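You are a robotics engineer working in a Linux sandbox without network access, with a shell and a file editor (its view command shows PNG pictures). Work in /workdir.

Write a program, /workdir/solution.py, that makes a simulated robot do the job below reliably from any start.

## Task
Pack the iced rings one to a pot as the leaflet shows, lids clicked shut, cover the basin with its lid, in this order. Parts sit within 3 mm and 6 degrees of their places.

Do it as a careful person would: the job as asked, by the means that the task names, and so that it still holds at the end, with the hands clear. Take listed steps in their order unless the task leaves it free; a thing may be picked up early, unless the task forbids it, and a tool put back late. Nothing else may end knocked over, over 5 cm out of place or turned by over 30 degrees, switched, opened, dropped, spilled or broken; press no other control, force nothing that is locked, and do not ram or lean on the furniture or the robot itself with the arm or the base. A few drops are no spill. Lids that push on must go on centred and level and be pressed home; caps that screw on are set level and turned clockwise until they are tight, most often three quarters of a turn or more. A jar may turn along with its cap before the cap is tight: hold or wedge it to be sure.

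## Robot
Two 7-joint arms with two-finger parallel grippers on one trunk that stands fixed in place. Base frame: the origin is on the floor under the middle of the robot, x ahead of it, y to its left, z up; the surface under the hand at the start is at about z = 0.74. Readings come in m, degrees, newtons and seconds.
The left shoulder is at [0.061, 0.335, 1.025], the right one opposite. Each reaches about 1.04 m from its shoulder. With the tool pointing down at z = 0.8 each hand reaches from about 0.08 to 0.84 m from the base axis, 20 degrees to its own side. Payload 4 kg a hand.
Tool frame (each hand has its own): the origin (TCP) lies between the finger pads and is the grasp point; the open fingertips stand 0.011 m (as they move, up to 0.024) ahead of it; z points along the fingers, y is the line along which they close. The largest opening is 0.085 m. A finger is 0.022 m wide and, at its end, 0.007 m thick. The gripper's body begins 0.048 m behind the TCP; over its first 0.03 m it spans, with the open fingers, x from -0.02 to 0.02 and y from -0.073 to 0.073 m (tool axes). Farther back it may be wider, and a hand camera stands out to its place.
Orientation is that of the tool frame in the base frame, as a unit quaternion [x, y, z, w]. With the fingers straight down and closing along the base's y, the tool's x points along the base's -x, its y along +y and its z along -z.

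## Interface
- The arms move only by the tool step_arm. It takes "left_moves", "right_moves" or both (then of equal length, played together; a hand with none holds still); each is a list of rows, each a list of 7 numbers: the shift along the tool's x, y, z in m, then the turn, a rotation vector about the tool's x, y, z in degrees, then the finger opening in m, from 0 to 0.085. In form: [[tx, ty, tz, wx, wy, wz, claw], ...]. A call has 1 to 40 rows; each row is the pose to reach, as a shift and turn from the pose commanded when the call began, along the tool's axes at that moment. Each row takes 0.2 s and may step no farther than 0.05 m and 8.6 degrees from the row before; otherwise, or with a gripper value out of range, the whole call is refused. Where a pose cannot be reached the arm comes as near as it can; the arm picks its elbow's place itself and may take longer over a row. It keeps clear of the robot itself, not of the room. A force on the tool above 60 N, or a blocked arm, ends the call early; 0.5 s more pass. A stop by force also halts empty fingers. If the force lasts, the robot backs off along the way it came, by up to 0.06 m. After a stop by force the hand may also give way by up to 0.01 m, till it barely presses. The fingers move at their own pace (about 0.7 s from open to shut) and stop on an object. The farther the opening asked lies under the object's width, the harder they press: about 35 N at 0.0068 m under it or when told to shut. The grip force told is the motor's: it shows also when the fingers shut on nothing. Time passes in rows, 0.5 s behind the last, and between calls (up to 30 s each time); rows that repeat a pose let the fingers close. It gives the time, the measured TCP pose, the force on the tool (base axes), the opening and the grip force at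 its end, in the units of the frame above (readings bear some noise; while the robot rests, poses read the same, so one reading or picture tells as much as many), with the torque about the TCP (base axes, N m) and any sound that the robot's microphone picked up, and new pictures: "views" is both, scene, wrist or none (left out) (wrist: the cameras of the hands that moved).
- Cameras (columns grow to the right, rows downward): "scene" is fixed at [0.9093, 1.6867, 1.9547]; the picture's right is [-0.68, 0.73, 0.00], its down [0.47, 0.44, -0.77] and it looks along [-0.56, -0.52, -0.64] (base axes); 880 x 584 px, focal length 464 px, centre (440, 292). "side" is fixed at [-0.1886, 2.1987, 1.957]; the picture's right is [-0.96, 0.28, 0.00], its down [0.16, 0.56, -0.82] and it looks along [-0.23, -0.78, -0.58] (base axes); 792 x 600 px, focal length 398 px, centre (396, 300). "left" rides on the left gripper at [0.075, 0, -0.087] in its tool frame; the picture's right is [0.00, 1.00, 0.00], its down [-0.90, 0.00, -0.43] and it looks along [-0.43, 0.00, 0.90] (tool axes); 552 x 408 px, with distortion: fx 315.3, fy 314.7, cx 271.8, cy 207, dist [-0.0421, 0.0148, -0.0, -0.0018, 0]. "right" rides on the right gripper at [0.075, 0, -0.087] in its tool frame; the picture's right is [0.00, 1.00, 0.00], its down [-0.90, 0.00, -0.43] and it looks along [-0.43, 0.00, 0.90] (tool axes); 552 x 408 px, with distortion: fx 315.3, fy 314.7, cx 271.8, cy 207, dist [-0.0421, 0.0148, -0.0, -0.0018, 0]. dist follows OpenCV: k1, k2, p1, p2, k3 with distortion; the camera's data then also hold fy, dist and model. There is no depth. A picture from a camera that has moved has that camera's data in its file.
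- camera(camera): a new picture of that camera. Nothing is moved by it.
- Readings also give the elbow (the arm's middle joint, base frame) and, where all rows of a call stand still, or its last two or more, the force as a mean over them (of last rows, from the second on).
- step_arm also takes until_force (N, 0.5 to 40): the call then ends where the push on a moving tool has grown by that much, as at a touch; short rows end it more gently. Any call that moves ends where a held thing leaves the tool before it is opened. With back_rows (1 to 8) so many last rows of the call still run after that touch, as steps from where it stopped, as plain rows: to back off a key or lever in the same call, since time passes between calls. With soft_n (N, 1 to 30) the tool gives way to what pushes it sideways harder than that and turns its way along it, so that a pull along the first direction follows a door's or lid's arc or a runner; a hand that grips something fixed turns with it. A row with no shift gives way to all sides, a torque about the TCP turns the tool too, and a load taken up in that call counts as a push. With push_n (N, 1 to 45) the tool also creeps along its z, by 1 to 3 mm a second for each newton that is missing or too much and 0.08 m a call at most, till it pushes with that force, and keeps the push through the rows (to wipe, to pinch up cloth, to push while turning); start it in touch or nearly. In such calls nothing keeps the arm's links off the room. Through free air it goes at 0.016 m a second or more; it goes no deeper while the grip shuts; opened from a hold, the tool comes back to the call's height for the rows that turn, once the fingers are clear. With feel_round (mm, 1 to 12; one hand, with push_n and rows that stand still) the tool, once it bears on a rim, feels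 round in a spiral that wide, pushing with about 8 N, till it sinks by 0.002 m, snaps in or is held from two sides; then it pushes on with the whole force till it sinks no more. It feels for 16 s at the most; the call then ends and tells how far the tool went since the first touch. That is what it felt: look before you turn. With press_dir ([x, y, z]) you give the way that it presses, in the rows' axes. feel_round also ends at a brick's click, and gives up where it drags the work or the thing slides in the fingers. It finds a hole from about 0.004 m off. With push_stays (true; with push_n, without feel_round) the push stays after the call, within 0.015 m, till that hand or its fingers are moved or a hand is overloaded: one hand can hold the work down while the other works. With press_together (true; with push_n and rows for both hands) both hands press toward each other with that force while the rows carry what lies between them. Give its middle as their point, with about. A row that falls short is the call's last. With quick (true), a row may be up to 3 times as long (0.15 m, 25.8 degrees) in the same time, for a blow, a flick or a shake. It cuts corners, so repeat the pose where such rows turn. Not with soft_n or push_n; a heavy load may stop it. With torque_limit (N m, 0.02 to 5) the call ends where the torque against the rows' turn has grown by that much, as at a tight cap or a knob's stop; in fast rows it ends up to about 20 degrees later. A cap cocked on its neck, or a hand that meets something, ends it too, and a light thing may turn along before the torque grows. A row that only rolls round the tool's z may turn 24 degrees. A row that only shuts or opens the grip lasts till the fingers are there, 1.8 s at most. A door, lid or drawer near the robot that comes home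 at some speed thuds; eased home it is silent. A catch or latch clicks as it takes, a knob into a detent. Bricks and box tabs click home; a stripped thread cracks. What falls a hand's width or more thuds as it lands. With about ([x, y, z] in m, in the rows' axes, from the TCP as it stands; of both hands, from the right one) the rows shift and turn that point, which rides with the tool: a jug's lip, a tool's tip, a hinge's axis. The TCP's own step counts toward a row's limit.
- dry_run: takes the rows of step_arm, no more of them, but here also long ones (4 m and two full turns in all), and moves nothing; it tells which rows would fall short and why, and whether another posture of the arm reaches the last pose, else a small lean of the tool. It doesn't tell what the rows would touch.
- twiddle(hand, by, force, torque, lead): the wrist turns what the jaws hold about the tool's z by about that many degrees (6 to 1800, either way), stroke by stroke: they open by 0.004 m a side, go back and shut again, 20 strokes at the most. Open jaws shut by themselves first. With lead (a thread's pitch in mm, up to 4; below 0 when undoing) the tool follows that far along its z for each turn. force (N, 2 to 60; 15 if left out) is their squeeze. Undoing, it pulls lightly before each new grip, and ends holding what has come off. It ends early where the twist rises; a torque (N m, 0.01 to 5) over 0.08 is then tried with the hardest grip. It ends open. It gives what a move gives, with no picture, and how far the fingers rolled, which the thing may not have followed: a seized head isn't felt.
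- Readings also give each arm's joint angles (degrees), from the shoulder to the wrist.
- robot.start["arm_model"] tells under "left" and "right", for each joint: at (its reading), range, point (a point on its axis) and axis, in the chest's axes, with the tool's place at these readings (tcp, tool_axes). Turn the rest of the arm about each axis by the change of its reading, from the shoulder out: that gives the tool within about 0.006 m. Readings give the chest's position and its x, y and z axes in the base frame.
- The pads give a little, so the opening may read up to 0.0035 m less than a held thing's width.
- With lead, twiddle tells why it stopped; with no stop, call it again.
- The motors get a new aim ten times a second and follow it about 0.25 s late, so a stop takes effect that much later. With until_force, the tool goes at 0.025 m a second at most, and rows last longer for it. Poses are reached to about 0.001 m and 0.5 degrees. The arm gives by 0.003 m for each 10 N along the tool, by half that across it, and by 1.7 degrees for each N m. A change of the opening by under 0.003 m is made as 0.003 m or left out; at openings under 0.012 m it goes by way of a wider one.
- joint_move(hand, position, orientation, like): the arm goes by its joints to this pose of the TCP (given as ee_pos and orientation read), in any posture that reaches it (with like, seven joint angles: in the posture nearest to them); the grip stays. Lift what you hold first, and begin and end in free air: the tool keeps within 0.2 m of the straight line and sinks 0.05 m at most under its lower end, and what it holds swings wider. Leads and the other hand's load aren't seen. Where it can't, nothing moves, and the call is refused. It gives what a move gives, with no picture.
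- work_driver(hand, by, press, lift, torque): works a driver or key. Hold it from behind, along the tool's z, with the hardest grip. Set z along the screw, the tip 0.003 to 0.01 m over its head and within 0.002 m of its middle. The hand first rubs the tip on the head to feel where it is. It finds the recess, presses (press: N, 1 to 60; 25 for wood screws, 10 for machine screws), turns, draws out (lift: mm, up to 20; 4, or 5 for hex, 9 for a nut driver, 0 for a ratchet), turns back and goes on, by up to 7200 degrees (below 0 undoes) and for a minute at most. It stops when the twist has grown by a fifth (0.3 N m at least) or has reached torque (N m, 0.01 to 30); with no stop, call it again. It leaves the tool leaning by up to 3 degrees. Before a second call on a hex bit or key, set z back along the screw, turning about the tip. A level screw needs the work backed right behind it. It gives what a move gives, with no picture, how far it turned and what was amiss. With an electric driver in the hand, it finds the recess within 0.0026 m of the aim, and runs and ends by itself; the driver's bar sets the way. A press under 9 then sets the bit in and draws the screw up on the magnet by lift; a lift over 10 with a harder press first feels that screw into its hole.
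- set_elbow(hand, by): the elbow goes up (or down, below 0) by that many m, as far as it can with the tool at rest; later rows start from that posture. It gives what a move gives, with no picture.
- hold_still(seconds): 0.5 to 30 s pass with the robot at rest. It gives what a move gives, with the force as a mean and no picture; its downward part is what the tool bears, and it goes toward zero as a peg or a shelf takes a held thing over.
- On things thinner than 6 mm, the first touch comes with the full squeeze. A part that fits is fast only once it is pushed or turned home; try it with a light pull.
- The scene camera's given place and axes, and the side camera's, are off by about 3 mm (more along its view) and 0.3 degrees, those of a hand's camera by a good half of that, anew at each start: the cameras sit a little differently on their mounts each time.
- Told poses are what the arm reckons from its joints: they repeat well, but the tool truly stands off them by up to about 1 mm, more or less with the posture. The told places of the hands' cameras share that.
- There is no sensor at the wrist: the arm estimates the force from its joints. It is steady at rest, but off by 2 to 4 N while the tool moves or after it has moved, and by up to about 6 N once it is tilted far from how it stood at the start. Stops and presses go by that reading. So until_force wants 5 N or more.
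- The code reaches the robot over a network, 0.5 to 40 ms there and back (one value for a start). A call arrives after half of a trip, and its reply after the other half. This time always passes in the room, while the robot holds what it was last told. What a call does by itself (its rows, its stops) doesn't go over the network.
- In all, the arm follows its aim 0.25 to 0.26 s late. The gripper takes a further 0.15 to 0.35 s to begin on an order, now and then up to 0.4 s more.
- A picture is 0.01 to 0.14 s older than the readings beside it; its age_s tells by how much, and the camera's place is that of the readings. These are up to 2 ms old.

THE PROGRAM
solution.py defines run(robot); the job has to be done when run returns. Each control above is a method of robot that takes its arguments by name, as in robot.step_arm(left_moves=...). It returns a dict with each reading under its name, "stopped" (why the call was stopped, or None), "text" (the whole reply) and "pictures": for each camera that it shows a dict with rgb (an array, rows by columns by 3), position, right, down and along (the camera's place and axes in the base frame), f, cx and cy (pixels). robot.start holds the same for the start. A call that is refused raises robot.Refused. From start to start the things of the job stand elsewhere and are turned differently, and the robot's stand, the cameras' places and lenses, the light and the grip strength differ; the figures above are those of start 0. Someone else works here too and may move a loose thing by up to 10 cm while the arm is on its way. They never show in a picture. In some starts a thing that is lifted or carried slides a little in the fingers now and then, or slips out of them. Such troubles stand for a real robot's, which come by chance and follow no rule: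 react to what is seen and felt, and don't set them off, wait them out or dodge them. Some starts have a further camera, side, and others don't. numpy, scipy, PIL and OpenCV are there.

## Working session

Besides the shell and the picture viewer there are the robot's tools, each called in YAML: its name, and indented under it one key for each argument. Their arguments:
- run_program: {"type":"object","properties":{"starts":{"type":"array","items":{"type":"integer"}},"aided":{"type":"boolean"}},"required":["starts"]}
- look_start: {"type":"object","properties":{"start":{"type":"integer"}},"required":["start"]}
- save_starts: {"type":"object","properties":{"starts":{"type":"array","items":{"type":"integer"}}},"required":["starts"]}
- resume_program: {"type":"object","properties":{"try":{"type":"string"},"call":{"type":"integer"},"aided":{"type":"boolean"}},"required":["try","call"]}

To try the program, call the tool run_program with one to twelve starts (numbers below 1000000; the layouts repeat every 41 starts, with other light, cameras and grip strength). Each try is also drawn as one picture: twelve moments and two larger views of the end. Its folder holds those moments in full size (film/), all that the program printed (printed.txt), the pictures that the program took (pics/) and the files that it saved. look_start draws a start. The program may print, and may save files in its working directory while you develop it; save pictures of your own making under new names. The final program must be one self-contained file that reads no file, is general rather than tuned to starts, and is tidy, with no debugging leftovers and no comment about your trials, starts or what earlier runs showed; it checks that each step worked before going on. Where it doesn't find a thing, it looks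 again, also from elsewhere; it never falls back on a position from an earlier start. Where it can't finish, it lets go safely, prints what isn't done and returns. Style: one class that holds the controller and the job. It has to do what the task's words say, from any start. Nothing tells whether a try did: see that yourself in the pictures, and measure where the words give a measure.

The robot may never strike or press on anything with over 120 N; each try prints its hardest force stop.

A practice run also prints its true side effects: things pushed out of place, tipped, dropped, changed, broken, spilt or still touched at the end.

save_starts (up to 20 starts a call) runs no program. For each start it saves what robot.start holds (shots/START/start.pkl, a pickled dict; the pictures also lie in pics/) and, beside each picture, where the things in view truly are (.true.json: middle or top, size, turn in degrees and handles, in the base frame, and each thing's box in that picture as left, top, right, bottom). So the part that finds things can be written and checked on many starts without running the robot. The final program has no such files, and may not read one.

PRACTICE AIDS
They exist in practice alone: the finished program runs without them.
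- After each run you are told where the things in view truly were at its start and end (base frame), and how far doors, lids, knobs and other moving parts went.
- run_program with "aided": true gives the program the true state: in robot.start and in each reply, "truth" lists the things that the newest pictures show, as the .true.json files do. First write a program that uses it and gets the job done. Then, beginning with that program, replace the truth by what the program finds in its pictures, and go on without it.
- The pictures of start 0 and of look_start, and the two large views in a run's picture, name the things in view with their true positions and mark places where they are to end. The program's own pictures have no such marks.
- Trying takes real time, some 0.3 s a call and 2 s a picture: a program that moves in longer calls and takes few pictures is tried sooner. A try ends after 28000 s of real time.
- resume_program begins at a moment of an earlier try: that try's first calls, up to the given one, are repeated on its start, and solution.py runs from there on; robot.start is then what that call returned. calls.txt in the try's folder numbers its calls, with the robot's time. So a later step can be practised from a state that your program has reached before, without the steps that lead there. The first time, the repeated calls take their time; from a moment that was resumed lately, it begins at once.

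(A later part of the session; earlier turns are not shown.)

```bash
cd /workdir && cat src/p5_job.py
```

```text
    # ------------------------------------------------------------------ taking and setting down

    def seize(self, hand, thing, place, grip, tolerance=0.004, shortfall=0.002):
        """From above the thing: goes down round it, grips it and checks the grip."""
        kind = thing.kind
        self.lower(hand, place @ grip)
        if self.short_of(hand, place @ grip) > shortfall:
            raise RuntimeError(f"something is in the way at the {kind.name}")
        self.move(hand, opening=kind.squeeze)
        if self.state[hand + "_finger_force"] < 2 or abs(self.state[hand + "_width"] - kind.width) > tolerance:
            raise RuntimeError(f"the {kind.name} is not properly in the fingers")
        held = inv(self.tool(hand)) @ place
        held[1, 3] = 0
        self.forget([thing])
        self.load = SimpleNamespace(thing=thing, hand=hand, held=held, source=self.tool(hand))

    def take(self, plan, free):
        """From above the thing: looks at it closely and grips it."""
        hand, thing, kind = plan.hand, plan.thing, plan.thing.kind
        turn = inv(thing.place) @ nudged(plan.place, thing.place[:3, 3] - plan.place[:3, 3])
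        hover = nudged(thing.place @ turn @ plan.grip, (kind.solids[-1].top + kind.depth + 0.012) * UP)
        view = self.lower(hand, hover, look=True)
        seen = self.fit(view, kind.model, thing.place, free)
        if self.short_of(hand, hover) > 0.003 or not seen.good or apart(seen.place, thing.place) > 0.006:
            raise RuntimeError(f"the {kind.name} is not where it was")
        self.seize(hand, thing, seen.place @ turn, plan.grip)
        self.taken.append(thing)

    def fetch(self, kind, goal, hand, icing=None):
        """Picks up a pot, a lid or a ring of that icing, in a grip that suits the goal."""
        for _ in range(4):
            things = self.gather(kind, icing, 1)
            if not things:
                raise RuntimeError(f"no {icing or 'loose'} {kind.name} is to be seen")
            plan = self.plan(things, goal, hand)
            self.last_seen = plan.place
            before = [thing.place for thing in self.loose(kind)]
            view = self.travel(plan.hand, plan.place @ plan.grip, opening=kind.gap, look=True)
            found = self.notice(view, kind, plan.place, 0.1)
            if not any(thing is plan.thing for thing in found):
                raise RuntimeError(f"the {kind.name} is not where it was")
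            if all(min(apart(thing.place, old) for old in before) < 0.004 for thing in found):
                break
        self.take(plan, "xy")

    def holding_at(self, goal):
        """The hand's pose that has the load at the goal."""
        load = self.load
        _, place = self.best_turn(load.hand, load.thing, goal, inv(load.held))
        if place is None:
            raise RuntimeError(f"the place of the {load.thing.kind.name} is out of reach")
        return place @ inv(load.held)

    def well_pose(self, well, height):
        """The pose at that height over a well's floor, in the middle of the well or of its pot."""
        pot = self.packed(POT, well)
        place = self.board.place @ pose((*well, height - WELL_DEPTH))
        return nudged(place, [*(pot.place - place)[:2, 3], 0]) if pot else place

    def see_pot(self, view, well):
        pot = self.packed(POT, well)
        seen = self.fit(self.unobstructed(view, pot), POT.model, pot.place, "xy", reach=5)
        if seen.good and apart(seen.place, pot.place) < 0.004:
            pot.place = seen.place

    def line_up(self, well, height, lift, model):
        """Brings the load to hover over a well; returns the hand's pose that has it at that height in the well."""
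        load, hand = self.load, self.load.hand
        for _ in range(4):
            tool = self.holding_at(self.well_pose(well, height))
            view = self.travel(hand, nudged(tool, pose(yaw=yaw_of(tool))[:3, 0] * -0.07), look=True)
            if not self.still_there(view, self.board):
                self.find_again(self.board, hand)
                continue
            if self.packed(POT, well):
                self.see_pot(view, well)
            goal = self.well_pose(well, height)
            hover = nudged(tool, goal[:3, 3] - (tool @ load.held)[:3, 3] + lift * UP)
            self.travel(hand, hover)
            view = self.lower(hand, hover, look=True)
            seen = self.fit(view, model, view.tool @ load.held, "xy", reach=14)
            if seen.good:
                load.held = inv(view.tool) @ seen.place
            if self.short_of(hand, hover) < 0.003 and self.still_there(view, self.board):
                return nudged(tool, goal[:3, 3] - (tool @ load.held)[:3, 3])
        raise RuntimeError(f"the {load.thing.kind.name} cannot be lined up with its place")

    def release(self):
        """Opens the fingers, takes them up and returns the view from there."""
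        load, self.load = self.load, None
        self.move(load.hand, self.tool(load.hand), opening=load.thing.kind.gap)
        return self.rise(load.hand, 0.045, look=True)

    def put_back(self):
        if self.load:
            hand, source = self.load.hand, self.load.source
            self.travel(hand, source)
            self.lower(hand, source)
            self.release()

    def retrieve(self, kind, stray, spot):
        """Grips a thing however it leans, rights it and sets it down at the spot."""
        hand, axis = self.home(kind)[1], stray[:3, 2]
        place = pose(stray[:3, 3] + kind.waist * (UP - axis))
        bearing = self.bearing(hand, place[:3, 3])

        def lean(yaw):
            forward, _, upward = axis @ pose(yaw=yaw)[:3, :3]
            return np.degrees(np.arctan2(-forward, upward))

        leaning = SimpleNamespace(**vars(kind))
        leaning.depth = min(kind.waist + 0.011, kind.height - 0.0025)
        leaning.turns = [yaw for yaw in ROUND if abs(axis @ pose(yaw=yaw)[:3, 1]) < 0.18 + 0.03 * self.setbacks]
        halfway = 28 + lean(max(leaning.turns, key=lambda yaw: np.cos(np.radians(yaw - bearing)))) / 2
        leaning.pitches = sorted(range(0, 61, 10), key=lambda pitch: abs(pitch - halfway))
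        plan = self.plan([SimpleNamespace(kind=leaning, place=place)], None, hand)
        self.travel(plan.hand, plan.place @ plan.grip, opening=kind.gap)
        self.seize(plan.hand, self.add(kind, spot), plan.place, plan.grip, tolerance=0.008, shortfall=0.006)
        self.rise(plan.hand, 0.03)
        pitch = np.degrees(np.arcsin(plan.grip[2, 0])) - lean(yaw_of(plan.place))
        self.load.held = inv(self.grip(leaning, np.clip(pitch, 5, 50), 0))
        self.load.source = self.holding_at(spot)
        self.put_back()

    def round_up(self, kind, icing):
        """After a setback: counts the things still to be packed, and brings one that has strayed back to its kind."""
        home = self.home(kind)[0]
        count = ICING.count(icing) if icing else len(WELLS)
        count -= sum(thing.kind is kind and thing.icing == icing and thing.well is not None for thing in self.things)
        self.gather(kind, icing, count)
        self.forget([thing for thing in self.loose(kind)
                     if (np.abs((inv(home.place) @ thing.place)[:2, 3]) > home.kind.solids[0].half - 0.015).any()
                     or (self.setbacks > 1 and apart(thing.place, self.last_seen) < 0.02)])
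        spots = [thing.place for thing in self.taken if thing.kind is kind]
        if spots and sum(thing.icing == icing for thing in self.loose(kind)) < count:
            self.park()
            stray = self.trace(kind)
            if stray is not None:
                self.last_seen = stray
                self.retrieve(kind, stray, max(reversed(spots), key=lambda spot: min(
                    [0.08] + [apart(spot, thing.place) for thing in self.loose(kind)])))
                self.forget(self.loose(kind))
        self.park()

    def recover(self):
        """Frees the hand and takes it up; only the sign, which cannot stand by itself, stays in the fingers."""
        self.forget(self.loose(POT) + self.loose(LID) + self.loose(RING))
        if self.busy and not self.load:
            self.move(self.busy, self.tool(self.busy), opening=min(OPEN, self.state[self.busy + "_width"] + 0.01))
        if self.load and self.load.thing.kind is not SIGN:
            self.put_back()
        if self.busy:
            self.travel(self.busy, self.aim[self.busy])

    # ------------------------------------------------------------------ the job

    def get_ready(self):
        self.things = []
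        self.board = self.tray = self.basin = self.cover = None
        self.board = self.add(BOARD, self.find(BOARD, "right", (0.64, -0.12), radius=0.35))

    def survey(self):
        self.things = [self.board]
        board = self.board.place
        self.basin = self.add(BASIN, self.find(BASIN, "left", apply(board, (-0.1, 0.33, 0))))
        self.cover = self.add(COVER, self.find(COVER, "left", apply(board, (-0.16, 0.05, 0))))
        self.tray = self.add(TRAY, self.find(TRAY, "right", apply(board, (-0.1, -0.26, 0))))
        self.add(SIGN, self.sign_home())
        self.rightmost = min(self.rightmost, self.tray.place[1, 3] - 0.2)

    def inspect(self, well):
        """After a setback: a view from above the well, to tell how far its step has got."""
        hand, middle = "right", self.well_pose(well, POT.height)[:3, 3]
        view = self.overlook(hand, middle, 0.2, self.bearing(hand, middle), 33)
        if not self.still_there(view, self.board):
            self.find_again(self.board, hand)
            raise RuntimeError("the board is not where it was")
        return view

    def seated(self, view, kind, well):
        """The pose of the pot, ring or lid in its place at the well, if the view shows it there."""
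        model, height, play = {"pot": (EMPTY_POT, POT.height, 0.003), "lid": (LID_ON_POT, LID_TOP, 0.002),
                               "ring": (RING_IN_POT, POT_FLOOR + RING.height, 0.006)}[kind.name]
        if kind is not POT:
            self.see_pot(view, well)
        goal = self.well_pose(well, height)
        seen = self.fit(view, model, goal, "xy")
        if seen.good and seen.shown > 0.5 and apart(seen.place, goal) < play:
            return seen.place if kind is not RING or self.has_hole(view, seen.place) else None
        return goal if kind is LID and self.clicks else None

    def bring(self, kind, well, carry, icing=None):
        """Has a thing carried to the well unless it is there already; returns its pose as seen there."""
        place = self.seated(self.inspect(well), kind, well) if self.setbacks else None
        if place is None:
            if self.setbacks:
                self.round_up(kind, icing)
            carry()
            self.last_seen = self.well_pose(well, 0)
            place = self.seated(self.release(), kind, well)
        if place is None:
            raise RuntimeError(f"the {kind.name} does not sit in its place")
        return place

    def set_pot(self, well):
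        def carry():
            self.fetch(POT, self.well_pose(well, POT.height), "right")
            for _ in range(3):
                tool = self.line_up(well, POT.height, WELL_DEPTH + 0.008, EMPTY_POT)
                self.lower(self.busy, nudged(tool, -0.001 * UP), stride=0.003)
                if self.short_of(self.busy, tool) < 0.006:
                    return
            raise RuntimeError("the pot does not go into its well")

        self.add(POT, self.bring(POT, well, carry), well=well)

    def drag(self, hand, ring, goal):
        """Draws a ring along to the goal, with the shut fingertips in its hole; returns the view afterwards."""
        start = self.aim[hand]
        tool = self.touching(start, ring[:3, 3] + 0.006 * UP)
        self.move(hand, nudged(tool, 0.015 * UP), opening=0, stride=0.02, settle=5)
        self.lower(hand, tool, force=6, stride=0.002)
        self.move(hand, nudged(self.aim[hand], [*(goal - ring)[:2, 3], 0]), stride=0.001)
        self.rise(hand, 0.015)
        return self.move(hand, start, opening=RING.gap, stride=0.02, settle=5, look=True)

    def set_ring(self, well, icing):
        def carry():
            over_rim = POT.height + RING.depth + 0.002
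            self.fetch(RING, self.well_pose(well, over_rim), "left", icing)
            tool = self.line_up(well, over_rim, 0.008, RING_IN_POT)
            self.lower(self.busy, tool, stride=0.003)

        place = self.bring(RING, well, carry, icing)
        for _ in range(4):
            if apart(place, self.well_pose(well, 0)) < 0.0016:
                break
            place = self.seated(self.drag(self.busy, place, self.well_pose(well, 0)), RING, well)
            if place is None:
                raise RuntimeError("the ring has left its place")
        if apart(place, self.well_pose(well, 0)) > 0.003:
            raise RuntimeError("the ring stays off the middle")
        self.add(RING, place, well=well, icing=icing)

    def press(self, hand, lid, force):
        """Presses a lid's middle with the shut fingertips; returns the view afterwards.

        The arm yields outwards under the load, so it aims a little inwards to push straight down.
        """
        start = self.aim[hand]
        tool = self.touching(start, lid[:3, 3])
        down = apply(pose(yaw=self.bearing(hand, lid[:3, 3]), pitch=-14), -UP)
        self.move(hand, nudged(tool, 0.02 * UP), opening=0, stride=0.02, settle=5)
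        self.lower(hand, nudged(tool, 0.002 * UP))
        self.move(hand, settle=14, push_n=force, press_dir=(down @ (tool @ FLIP)[:3, :3]).tolist())
        self.move(hand, nudged(self.aim[hand], -0.05 * down), stride=0.02)
        return self.move(hand, start, opening=LID.gap, stride=0.02, settle=5, look=True)

    def set_lid(self, well):
        def carry():
            self.fetch(LID, self.well_pose(well, LID_TOP), "right")
            tool = self.line_up(well, LID_TOP, 0.012, LID_ON_POT)
            self.lower(self.busy, nudged(tool, -0.0015 * UP), stride=0.003)

        self.clicks = self.clicks if self.setbacks else 0
        place = self.bring(LID, well, carry)
        for force in (16, 24, 32):
            place = self.seated(self.press(self.busy, place, force), LID, well)
            if place is None:
                raise RuntimeError("the lid has left its place")
            if self.clicks:
                self.add(LID, place, well=well)
                return
        raise RuntimeError("the lid does not click shut")

    def sign_home(self):
        return self.standing(SIGN, self.tray.place @ pose((SIGN.kept, 0, 0)))

    def sign_goal(self):
        return self.board.place @ pose((*SLOT, SIGN.height - WELL_DEPTH))

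    def sign_stands(self, view):
        seen = self.fit(view, SIGN_FACE, self.sign_goal(), "xyvw")
        return seen.good and seen.shown > 0.6 and apart(seen.place @ pose((0, 0, -0.05)), self.sign_goal()) < 0.002

    def take_sign(self):
        if self.setbacks:
            self.find_again(self.tray, "right")
        stand = self.sign_home()
        view = self.overlook("right", stand[:3, 3], 0.2 + 0.03 * self.setbacks, yaw_of(stand), 45)
        place = self.spot(view, SIGN, stand, 0.03 + 0.03 * self.setbacks)
        if place is None:
            raise RuntimeError("the sign is not to be seen")
        seen = self.fit(view, SIGN_FACE, place, "xyvw")
        self.forget(self.loose(SIGN))
        plan = self.plan([self.add(SIGN, seen.place if seen.good else place)], self.sign_goal(), "right")
        self.travel(plan.hand, plan.place @ plan.grip, opening=SIGN.gap)
        self.take(plan, "xyw")
        self.rise(plan.hand, 0.025)

    def see_sign(self, view):
        """Notes how the sign sits in the fingers."""
        slides = sorted(itertools.product((-0.004, 0, 0.004), [0], np.arange(-0.018, 0.007, 0.003)), key=norm)
        fits = [self.fit(self.unmasked(view), SIGN_FACE, nudged(view.tool @ self.load.held, slide), "xyzvw", reach=5)
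                for slide in slides]
        seen = max(fits, key=lambda seen: round(seen.overall, 1))
        if seen.good:
            self.load.held = inv(view.tool) @ seen.place

    def aim_sign(self):
        """Holds the sign just beyond its slot, where both show; returns the hand's pose that has it in the slot."""
        load = self.load
        beyond = self.sign_goal() @ pose((0.005, 0, WELL_DEPTH + 0.004))
        view = self.lower(load.hand, beyond @ inv(load.held), look=True)
        self.see_sign(view)
        slot = self.fit(self.unobstructed(view), SLOT_ALONE, self.board.place, reach=5)
        if slot.good and slot.shown > 0.5:
            self.shift(self.board, slot.place)
        return self.sign_goal() @ inv(load.held)

    def insert_sign(self):
        hand = self.load.hand
        view = self.travel(hand, nudged(self.holding_at(self.sign_goal()), (-0.06, 0, 0)), look=True)
        self.see_sign(view)
        if not self.still_there(view, self.board):
            self.find_again(self.board, hand)
        self.travel(hand, self.holding_at(self.sign_goal()))
        for offset in (0, 0, -0.0006, 0.0006, -0.0012, 0.0012):
            tool = nudged(self.aim_sign(), (offset, 0, 0))
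            self.lower(hand, nudged(tool, -0.002 * UP), stride=0.002, force=6)
            if self.short_of(hand, tool) < 0.004:
                return
            self.rise(hand, 0.008)
        raise RuntimeError("the sign does not go into its slot")

    def set_sign(self):
        if self.load or not (self.setbacks and self.sign_stands(self.inspect(SLOT))):
            if not self.load:
                self.take_sign()
            self.insert_sign()
            if not self.sign_stands(self.release()):
                raise RuntimeError("the sign does not stand in its slot")
        self.add(SIGN, self.sign_goal(), well=SLOT)

    def peer_past(self, view, thing):
        """A view from where, at about the same height, most of a thing's edge shows past the load."""
        view, points = self.unobstructed(view), apply(thing.place, thing.kind.model.points)
        shifts = itertools.product(np.arange(-0.18, 0.01, 0.02), np.arange(-0.16, 0.17, 0.02), [0.02])
        tools = [self.within_reach(view.hand, nudged(view.tool, shift)) for shift in shifts]
        shown = [self.sample(view.free, self.project(view, points - (tool - view.tool)[:3, 3])[None]).sum()
                 for tool in tools]
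        return self.travel(view.hand, tools[np.argmax(shown)], look=True)

    def see_knob(self):
        """The basin lid's pose if it lies on the basin, and whether it sits in its seat there."""
        goal = nudged(self.basin.place, COVER_SEAT * UP)
        view = self.overlook("left", goal[:3, 3], 0.38, pitch=24)
        seat = self.fit(view, BASIN.model, self.basin.place, reach=5)
        for guess in [goal] + self.search(view, KNOB, goal, 0.1, count=3):
            knob = self.fit(view, KNOB, nudged(goal, (guess - goal)[:3, 3]), "xy")
            if knob.good and self.colour(view, nudged(knob.place, 0.037 * UP)) == "blue":
                return knob.place, seat.good and apart(knob.place, seat.place) < 0.003
        return None, False

    def uncover(self, place):
        """Takes a basin lid that lies askew back to the table."""
        plan = self.plan([self.add(COVER_ASKEW, place)], self.cover.place, "left")
        self.forget([plan.thing])
        self.travel(plan.hand, plan.place @ plan.grip, opening=COVER.gap)
        self.take(plan, "xy")
        self.load.source = self.holding_at(self.cover.place)
        self.put_back()

    def set_cover(self):
        askew = self.see_knob()[0] if self.setbacks else None
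        if askew is not None:
            self.uncover(askew)
        self.find_again(self.basin, "left")
        self.find_again(self.cover, "left")
        plan = self.plan([self.cover], self.basin.place, "left")
        hand = plan.hand
        view = self.travel(hand, nudged(plan.place @ plan.grip, 0.12 * UP), opening=COVER.gap, look=True)
        if not self.still_there(view, self.cover):
            raise RuntimeError("the basin lid is not where it was")
        self.take(plan, "xyw")
        view = self.peer_past(self.travel(hand, self.holding_at(self.basin.place), look=True), self.basin)
        if not self.still_there(view, self.basin):
            raise RuntimeError("the basin is not where it was")
        tool = self.holding_at(nudged(self.basin.place, COVER_SEAT * UP))
        self.travel(hand, tool)
        self.lower(hand, nudged(tool, 0.008 * UP))
        self.lower(hand, nudged(tool, -0.004 * UP), stride=0.002)
        if abs(self.short_of(hand, tool)) > 0.002:
            raise RuntimeError("the basin lid does not sink into its seat")
        self.release()
        if not self.see_knob()[1]:
            raise RuntimeError("the basin lid does not sit in its seat")

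    def persist(self, name, step):
        """Carries a step out, and after a setback tries it again."""
        for self.setbacks in range(9):
            try:
                if self.setbacks:
                    self.recover()
                if not self.load:
                    self.park()
                step()
                return True
            except (RuntimeError, self.robot.Refused) as setback:
                print(f"{name}: {setback}")
        return False

    def work(self):
        steps = [("find the board", self.get_ready)]
        steps += [(f"check the {hand} camera", partial(self.calibrate, hand)) for hand in ("right", "left")]
        steps += [("find the tray and the basin", self.survey)]
        steps += [(f"set pot {n}", partial(self.set_pot, well)) for n, well in enumerate(WELLS, 1)]
        steps += [(f"fill pot {n + 1}", partial(self.set_ring, WELLS[n], ICING[n])) for n in (3, 4, 5, 0, 1, 2)]
        steps += [(f"shut pot {n}", partial(self.set_lid, well)) for n, well in enumerate(WELLS, 1)]
        steps += [("set the sign up", self.set_sign), ("cover the basin", self.set_cover)]
        while steps and self.persist(*steps[0]):
            steps.pop(0)
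        self.persist("clear the hands", lambda: (self.put_back(), self.park()))
        print("Not done: " + ", ".join(name for name, _ in steps) + "." if steps else "The job is done.")


def run(robot):
    Packer(robot).work()
```

```bash
cd /workdir && cat dev/wrap.py dev/x_inj.py dev/x_arm.py dev/x_p.py dev/ed.py dev/lib.py dev/lg.sh dev/resume.py; ls runs | tail -30
```

```text
# ---- development wrapper
import pickle, sys, time, traceback
_Plain = Packer
def _truth(s):
    t = s.get("truth") or []
    return t["things"] if isinstance(t, dict) else t
class Packer(_Plain):
    def __init__(s, robot):
        s.logf = open("log.txt", "w"); s.nv = 0; s.cur = ""; s.t0 = time.time()
        super().__init__(robot)
        s.skip = None
        if "RESUME" in globals():
            import base64
            d = pickle.loads(base64.b64decode(RESUME)); s.skip = d["step"]; s.mount = d["mount"]; s.busy = d["busy"]
            s.rightmost = d["rightmost"]; s.opening = d["opening"]
            K = {k.name: k for k in (BOARD, TRAY, BASIN, COVER, SIGN, POT, LID, RING)}
            s.taken = [SimpleNamespace(kind=K[k], place=p) for k, p in d.get("taken", [])]
            for t in d["things"]:
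                t = dict(t); t = s.add(K[t.pop("kind")], **t)
                for a, k in (("board", BOARD), ("tray", TRAY), ("basin", BASIN), ("cover", COVER)):
                    if t.kind is k: setattr(s, a, t)
    def snapshot(s, name):
        pickle.dump(dict(step=name, time=s.state["time_s"], mount=s.mount, busy=s.busy, rightmost=s.rightmost, opening=s.opening, taken=[(t.kind.name, t.place) for t in s.taken],
                         things=[{**vars(t), "kind": t.kind.name} for t in s.things]), open("s_" + name.replace(" ", "_") + ".pkl", "wb"))
    def log(s, *a): print(*a, file=s.logf, flush=True)
    def who(s):
        f = sys._getframe(2); n = []
        while f and f.f_code.co_name not in ("persist", "work"):
            if f.f_code.co_name not in ("move", "play", "make_view", "fit", "wrapped"): n.append(f.f_code.co_name)
            f = f.f_back
        return ">".join(n[::-1])
    def persist(s, name, step):
        if s.skip not in (None, name): return True
        s.skip = None
        if name == globals().get("STOP"): s.skip = "nothing"; return True
        s.snapshot(name)
        s.cur = name; s.log("=====", name, round(time.time() - s.t0))
        def wrapped():
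            try: step()
            except Exception as e:
                s.log("!!!!", repr(e))
                if not isinstance(e, RuntimeError): s.log(traceback.format_exc())
                raise
        return super().persist(name, wrapped)
    def play(s, hand, poses, **o):
        s.calls = getattr(s, "calls", 0) + 1
        try: super().play(hand, poses, **o)
        finally:
            d = s.state; T = s.tool(hand); sh, tu = change(poses[-1], T)
            extra = [l for l in d["text"].split("\n") if not l.startswith(("left_", "right_", "chest", "time_s", "pictures")) and "joints allow" not in l]
            s.log(f"{d['time_s']:6.1f} {hand[0]} {s.who()} n{len(poses)} p", T[:3, 3].round(4), f"y{yaw_of(T):.0f} pi{np.degrees(np.arcsin(T[2,0])):.0f} e", (sh * 1e3).round(1), f"{np.degrees(norm(tu)):.1f} F", d[hand + "_contact_force"], "w", d[hand + "_width"], d[hand + "_finger_force"], "q", np.round(d[hand + "_joint angles"]).astype(int), "ey", round(d[hand + "_elbow"][1], 2), str(extra)[:200] if extra else "")
    def unfold(s, hand, posture):
        q = np.round(s.state[hand + "_joint angles"]).astype(int); t = s.state["time_s"]; super().unfold(hand, posture); d = s.state
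        s.log(f"   unfold {hand}", q, np.round(d[hand + "_joint angles"]).astype(int), f"{d['time_s']-t:.1f}", d["stopped"])
    def make_view(s, hand, picture):
        v = super().make_view(hand, picture); s.nv += 1; v.n = s.nv; v.truth = _truth(s.state)
        keep = {k: x for k, x in s.state.items() if k != "pictures"}
        pic = dict(picture); pic["rgb"] = cv2.imencode(".png", picture["rgb"], [cv2.IMWRITE_PNG_COMPRESSION, 1])[1]
        pickle.dump(dict(state=keep, hand=hand, picture=pic, mount=s.mount, step=s.cur, who=s.who(),
                         load=s.load and (s.load.thing.kind.name, s.load.held),
                         things=[(t.kind.name, t.place, t.well, t.icing) for t in s.things]), open(f"v{s.nv:03d}.pkl", "wb"))
        s.log(f"   view {s.nv}")
        return v
    def fit(s, view, model, place, free="xyw", reach=8):
        r = super().fit(view, model, place, free, reach)
        names = {id(v): k for k, v in globals().items()}; names.update({id(v.model): k for k, v in globals().items() if hasattr(v, "model")})
        nm = names.get(id(model), "BOARD"); who = s.who().split(">")[-1]
        tn = {"EMP": "biscuit pot", "POT": "biscuit pot", "RIN": "iced ring", "LID": "pot lid", "SIG": "flavour sign", "BOA": "filling board", "COV": "wide blue lid", "KNO": "wide blue lid", "BAS": "shallow blue basin"}.get(nm[:3])
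        c = [t for t in getattr(view, "truth", []) if t["name"] == tn]; err = ""
        if c:
            t = min(c, key=lambda t: norm(np.array(t["centre"][:2]) - r.place[:2, 3]))
            if norm(r.place[:2, 3] - t['centre'][:2]) < .02: err = f"err {((r.place[:2, 3] - t['centre'][:2]) * 1e3).round(1)} top {t['foot_top_z'][1]} tilt {t['tilt']}"
        if who not in ("notice", "<listcomp>", "see_sign") or (who == "notice" and (r.good or r.support > .4)):
            s.log(f"     fit {nm} {who} {'ok' if r.good else 'NO'} sup {r.support:.2f} sh {r.shown:.2f}", r.place[:3, 3].round(4), f"y{yaw_of(r.place):.1f} d", ((r.place - place)[:3, 3] * 1e3).round(1), err)
        return r
    def scan(s, views, kind, near):
        t0 = time.time(); T, sc = super().scan(views, kind, near); c = apply(T, [0, 0, {"pot": -.0125, "lid": -.008}.get(kind.name, 0)]); err = ""
        tr = [t for v in views for t in v.truth if t["name"] == {"pot": "biscuit pot", "ring": "iced ring", "lid": "pot lid"}[kind.name]]
        if tr:
            t = min(tr, key=lambda t: norm(c - t["centre"])); err = f"err {((c - t['centre']) * 1e3).round()} true tilt {t['tilt']}"
        s.log(f"   SCAN {views[0].n} {kind.name} {sc:.2f}", c.round(3), f"tilt {np.degrees(np.arccos(T[2,2])):.0f} off {norm(c[:2]-near[:2])*1e3:.0f}", err, f"t {time.time()-t0:.0f}")
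        return T, sc
    def see_sign(s, view):
        a = view.tool @ s.load.held; super().see_sign(view); s.log("     see_sign", *[x.round(4) for x in change(a, view.tool @ s.load.held)])
    def plan(s, things, goal, usual):
        t = time.time(); p = super().plan(things, goal, usual); T = p.place @ p.grip
        s.log(f"   plan {p.hand} {p.thing.kind.name}", p.place[:2, 3].round(3), f"yaw {yaw_of(T):.0f} pitch {np.degrees(np.arcsin(T[2,0])):.0f} clear {s.clearance([T], p.thing.kind.gap, p.thing)[0]*1e3:.1f} t {time.time()-t:.1f}")
        return p
np.set_printoptions(suppress=True, linewidth=200)


_Base = Packer
class Packer(_Base):
    """Drops things on purpose, to practise the recovery."""
    def __init__(s, robot):
        super().__init__(robot); s.armed = False
        s.rng = np.random.default_rng(int(abs(robot.start["left_ee_pos"][0] * 1e4 + robot.start["right_ee_pos"][1] * 1e5)) + globals().get("SEED", 0))
    def play(s, hand, poses, **o):
        if s.armed and s.load and s.who().endswith("travel") and len(poses) > 11:
            s.armed = False
            k = int(s.rng.integers(2, len(poses) - 5))
            if s.rng.random() < .25 and s.load.thing.kind in (POT, LID, RING):
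                return super().play(hand, poses, **o) or setattr(s, "armed", "late")
            return s.drop(hand, poses, k)
        if s.armed == "late" and s.load and s.who().endswith("travel"):
            s.armed = False
            return s.drop(hand, poses, int(s.rng.integers(0, 3)))
        return super().play(hand, poses, **o)
    def drop(s, hand, poses, k):
        poses = poses[:k + 4]; axes = (s.aim[hand] @ FLIP)[:3, :3]
        rows = [[*map(float, a @ axes), *map(float, np.degrees(b @ axes)), float(min(OPEN, s.opening[hand] + (0.014 if i >= k else 0)))] for i, (a, b) in enumerate(change(s.aim[hand], g) for g in poses)]
        s.state = s.robot.step_arm(**{hand + "_moves": rows}, views="none"); s.aim[hand] = s.tool(hand)
        s.dropped = (s.load.thing.kind, poses[k] @ s.load.held, s.load.thing.icing)
        s.log("DROP", s.load.thing.kind.name, s.dropped[1][:3, 3].round(3))
        s.opening[hand] = min(OPEN, s.opening[hand] + 0.014)
        return _Base.play(s, hand, [s.aim[hand]] * 2, views="none")

_Inj = Packer
class Packer(_Inj):
    def persist(s, name, step):
        s.armed = name.startswith(globals().get("ARM", ("set pot", "fill", "shut"))) and s.rng.random() < globals().get("CHANCE", .5)
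        return super().persist(name, step)
ARM=("fill","shut"); CHANCE=.6
def sub(f,*pairs):
    p='/workdir/src/'+f; s=open(p).read()
    for a,b in zip(pairs[::2],pairs[1::2]):
        assert s.count(a)==1,(s.count(a),a); s=s.replace(a,b)
    open(p,'w').write(s)
def method(f,name,text):
    import re
    p='/workdir/src/'+f; s=open(p).read()
    m=re.search(r'(    @staticmethod\n)?    def '+name+r'\(.*?\n(?=\n    (def |@|# ---)|\n\ndef |\n?\Z)',s,re.S); assert m,name
    s=s[:m.start()]+text.strip('\n')+'\n'+s[m.end():] if text.strip() else s[:m.start()]+s[m.end()+1:]
    open(p,'w').write(s)
import sys,glob,pickle,time,re,os
import numpy as np, cv2
np.set_printoptions(suppress=True,precision=4,linewidth=170)
exec(''.join(open('/workdir/src/'+f).read() for f in sorted(os.listdir('/workdir/src')) if f.endswith('.py')))
KINDS={k.name:k for k in (BOARD,TRAY,BASIN,COVER,SIGN,POT,LID,RING)}
def rundir(r):
    return r if r.startswith('/') else '/workdir/runs/'+r.replace('runs/','')
def load(run,n=None):
    f=run if n is None else f'{rundir(run)}/v{n:03d}.pkl'
    d=pickle.load(open(f,'rb')); pic=d['picture']; pic['rgb']=cv2.imdecode(pic['rgb'],1)
    P=Packer(SimpleNamespace(start=d['state'])); P.mount=d['mount']
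    for nm,pl,we,ic in d['things']:
        t=P.add(KINDS[nm],pl,well=we,icing=ic)
        for a,k in(('board',BOARD),('tray',TRAY),('basin',BASIN),('cover',COVER)):
            if t.kind is k: setattr(P,a,t)
    if d['load']: P.load=SimpleNamespace(thing=SimpleNamespace(kind=KINDS[d['load'][0]]),held=d['load'][1],hand=d['hand'])
    w=P.make_view(d['hand'],pic); w.rgb=pic['rgb']; t=d['state'].get('truth') or []; w.truth=t['things'] if isinstance(t,dict) else t
    w.name=f.split('start')[1].replace('.pkl','')+' '+d['step']; w.who=d['who']; w.step=d['step']; w.d=d
    return P,w
def views(pat,who='',step=''):
    for run in sorted(glob.glob(rundir(pat))):
        cur='';last=''
        for l in open(run+'/log.txt'):
            if l.startswith('====='): cur=l
            elif l.startswith('   view'):
                if re.search(who,last) and re.search(step,cur): yield load(run,int(l.split()[1]))
            elif re.match(r'\s*\d+\.\d [lr] ',l): last=l.split()[2]
def draw(P,w,items,mask=True):
    im=w.rgb.copy()
    if mask:
        c=cv2.findContours(w.free,cv2.RETR_LIST,cv2.CHAIN_APPROX_NONE)[0]; cv2.drawContours(im,c,-1,(255,0,255),1)
    for m,T in items:
        e=P.edges(w,m,T,3); Q=P.project(w,apply(T,e.points))
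        for p,s,f,o in zip(Q,e.shown,e.found,e.offset):
            if s: cv2.circle(im,(int(round(p[0])),int(round(p[1]))),1,(0,255,0) if f and abs(o)<m.slack else (255,0,0),-1)
    cv2.putText(im,w.name,(5,20),0,0.6,(255,0,0),2)
    return im
def crop(P,w,im,pt,size=(184,136),k=3):
    p=P.project(w,np.array([pt]))[0]; im=cv2.resize(cv2.getRectSubPix(im,size,tuple(map(float,p))),None,fx=k,fy=k,interpolation=cv2.INTER_CUBIC)
    cv2.putText(im,w.name,(5,20),0,0.6,(255,0,0),2); return im
def sheet(ims,out='/workdir/v/a.png',cols=4):
    ims=list(ims); cols=min(cols,len(ims))
    while len(ims)%cols: ims.append(ims[0]*0)
    cv2.imwrite(out,np.vstack([np.hstack(ims[i:i+cols]) for i in range(0,len(ims),cols)])[:,:,::-1])
def near(w,name,p):
    t=[x for x in w.truth if x['name']==name]
    return min(t,key=lambda x:np.linalg.norm(np.array(x['centre'][:2])-p[:2])) if t else None
def old(run,n):
    d=pickle.load(open(f'{run}/{n}.pkl','rb')); P=Packer(SimpleNamespace(start=d))
    M=pickle.load(open('/workdir/dev/mounts.pkl','rb'))
    if run in M: P.mount=M[run]
    h=[k for k in d['pictures'] if k in('left','right')][0]
    w=P.make_view(h,d['pictures'][h]); w.rgb=d['pictures'][h]['rgb']; t=d.get('truth',[]); w.truth=t['things'] if isinstance(t,dict) else t; w.name=run[-2:]+n
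    return P,w
OLD=sorted(glob.glob('/workdir/runs/010_*'))
def offsets(P,w,m,T,reach=3):
    e=P.edges(w,m,T,reach); depth=(apply(inv(w.camera),T[:3,3]))[2]; k=depth/w.focal[0]*1e3; out=[]
    for p in m.parts:
        s=p&e.shown; f=s&e.found&(np.abs(e.offset)<2)
        out+=[f.sum()/max(1,s.sum()),np.median(e.offset[f])*k if f.any() else np.nan,np.std(e.offset[f])*k if f.any() else np.nan]
    return out
#!/bin/bash
# lg.sh run from to [grep-pattern]
sed -n "/===== $2/,/===== $3/p" /workdir/runs/$1/log.txt | grep -E "${4:-.}" | grep -v " notice " | sed -E "s/ q \[[^]]*\] ey [-0-9.]*//; s/\['stops so far: [0-9]+'\]//; s/'stops so far: [0-9]+', //; s/ +/ /g; s/set_[a-z]+>//" | cut -c1-${W:-200}
import sys,pickle,base64,os,re
run,step=sys.argv[1:3]; d=pickle.load(open(f'/workdir/runs/{run}/s_{step}.pkl','rb'))
open('/workdir/dev/x_res.py','w').write(f'\nRESUME={base64.b64encode(pickle.dumps(d)).decode()!r}\n'+(f'STOP={sys.argv[3].replace("_"," ")!r}\n' if len(sys.argv)>3 else '')+(open(os.environ['X']).read() if 'X' in os.environ else ''))
os.system('/workdir/build.sh dev/x_res.py')
print([l.strip() for l in open(f'/workdir/runs/{run}/calls.txt') if abs(float(l.split()[1])-d['time'])<.15])
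020_start7
020_start8
021_start10
021_start11
021_start12
021_start23
021_start4
021_start9
022_start13
022_start14
022_start15
022_start16
022_start17
022_start18
022_start19
022_start20
022_start21
022_start22
023_start24
023_start25
023_start26
023_start27
023_start28
023_start29
024_start30
024_start31
024_start32
024_start33
024_start34
024_start35
```

```bash
cd /workdir && mkdir -p bak/b24 && cp src/* bak/b24/ && grep -h "fit TRAY" runs/02[1-4]_*/log.txt | awk '{print $4, $6}' | sort | uniq -c | sort -k3 -n | head -60; grep -n "fit TRAY" runs/024_start33/log.txt | head -30
```

```text
      2 ok 0.47
      8 ok 0.48
      1 ok 0.53
      1 ok 0.66
      1 ok 0.69
     10 ok 0.70
     11 ok 0.71
      7 ok 0.72
      8 ok 0.73
      9 ok 0.74
      5 ok 0.75
      4 ok 0.76
      1 ok 0.77
      1 ok 0.78
      2 ok 0.80
      4 ok 0.81
      3 ok 0.82
      5 ok 0.83
      3 ok 0.84
      2 ok 0.85
      6 ok 0.87
      3 ok 0.88
      2 ok 0.89
      4 ok 0.90
      3 ok 0.91
      5 ok 0.92
      1 ok 0.93
      2 ok 0.94
      6 ok 0.96
      3 ok 0.97
      4 ok 0.98
      3 ok 0.99
     18 ok 1.00
60:     fit TRAY spot ok sup 0.66 sh 0.91 [ 0.6662 -0.2436  0.7545] y1.5 d [-0.4 -1.8  4.5] 
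865:     fit TRAY spot ok sup 0.53 sh 0.92 [ 0.6686 -0.391   0.7557] y0.4 d [-0.6  1.2  5.7] 
925:     fit TRAY spot ok sup 0.48 sh 1.00 [ 0.6679 -0.3993  0.7552] y0.5 d [-0.7  0.6  5.2] 
1067:     fit TRAY spot ok sup 0.48 sh 1.00 [ 0.6677 -0.4007  0.7536] y0.4 d [-0.2  0.2  3.6] 
1117:     fit TRAY spot ok sup 0.48 sh 1.00 [ 0.6674 -0.3999  0.7554] y0.6 d [-0.3  2.3  5.4] 
1156:     fit TRAY spot ok sup 0.48 sh 1.00 [ 0.6675 -0.4004  0.7547] y0.5 d [0.1 2.4 4.7] 
1190:     fit TRAY spot ok sup 0.47 sh 1.00 [ 0.668  -0.4003  0.7542] y0.4 d [0.5 3.2 4.2] 
1224:     fit TRAY spot ok sup 0.48 sh 1.00 [ 0.6678 -0.4004  0.7546] y0.5 d [-0.2  1.4  4.6] 
1258:     fit TRAY spot ok sup 0.48 sh 1.00 [ 0.6677 -0.3998  0.7544] y0.3 d [-0.1  2.1  4.4] 
1292:     fit TRAY spot ok sup 0.48 sh 1.00 [ 0.6675 -0.3996  0.7553] y0.5 d [-0.2  3.2  5.3] 
1326:     fit TRAY spot ok sup 0.47 sh 1.00 [ 0.6676 -0.3995  0.7554] y0.5 d [0.1 3.1 5.4] 
1360:     fit TRAY spot ok sup 0.48 sh 1.00 [ 0.6679 -0.4003  0.7538] y0.4 d [0.2 2.1 3.8] 
```

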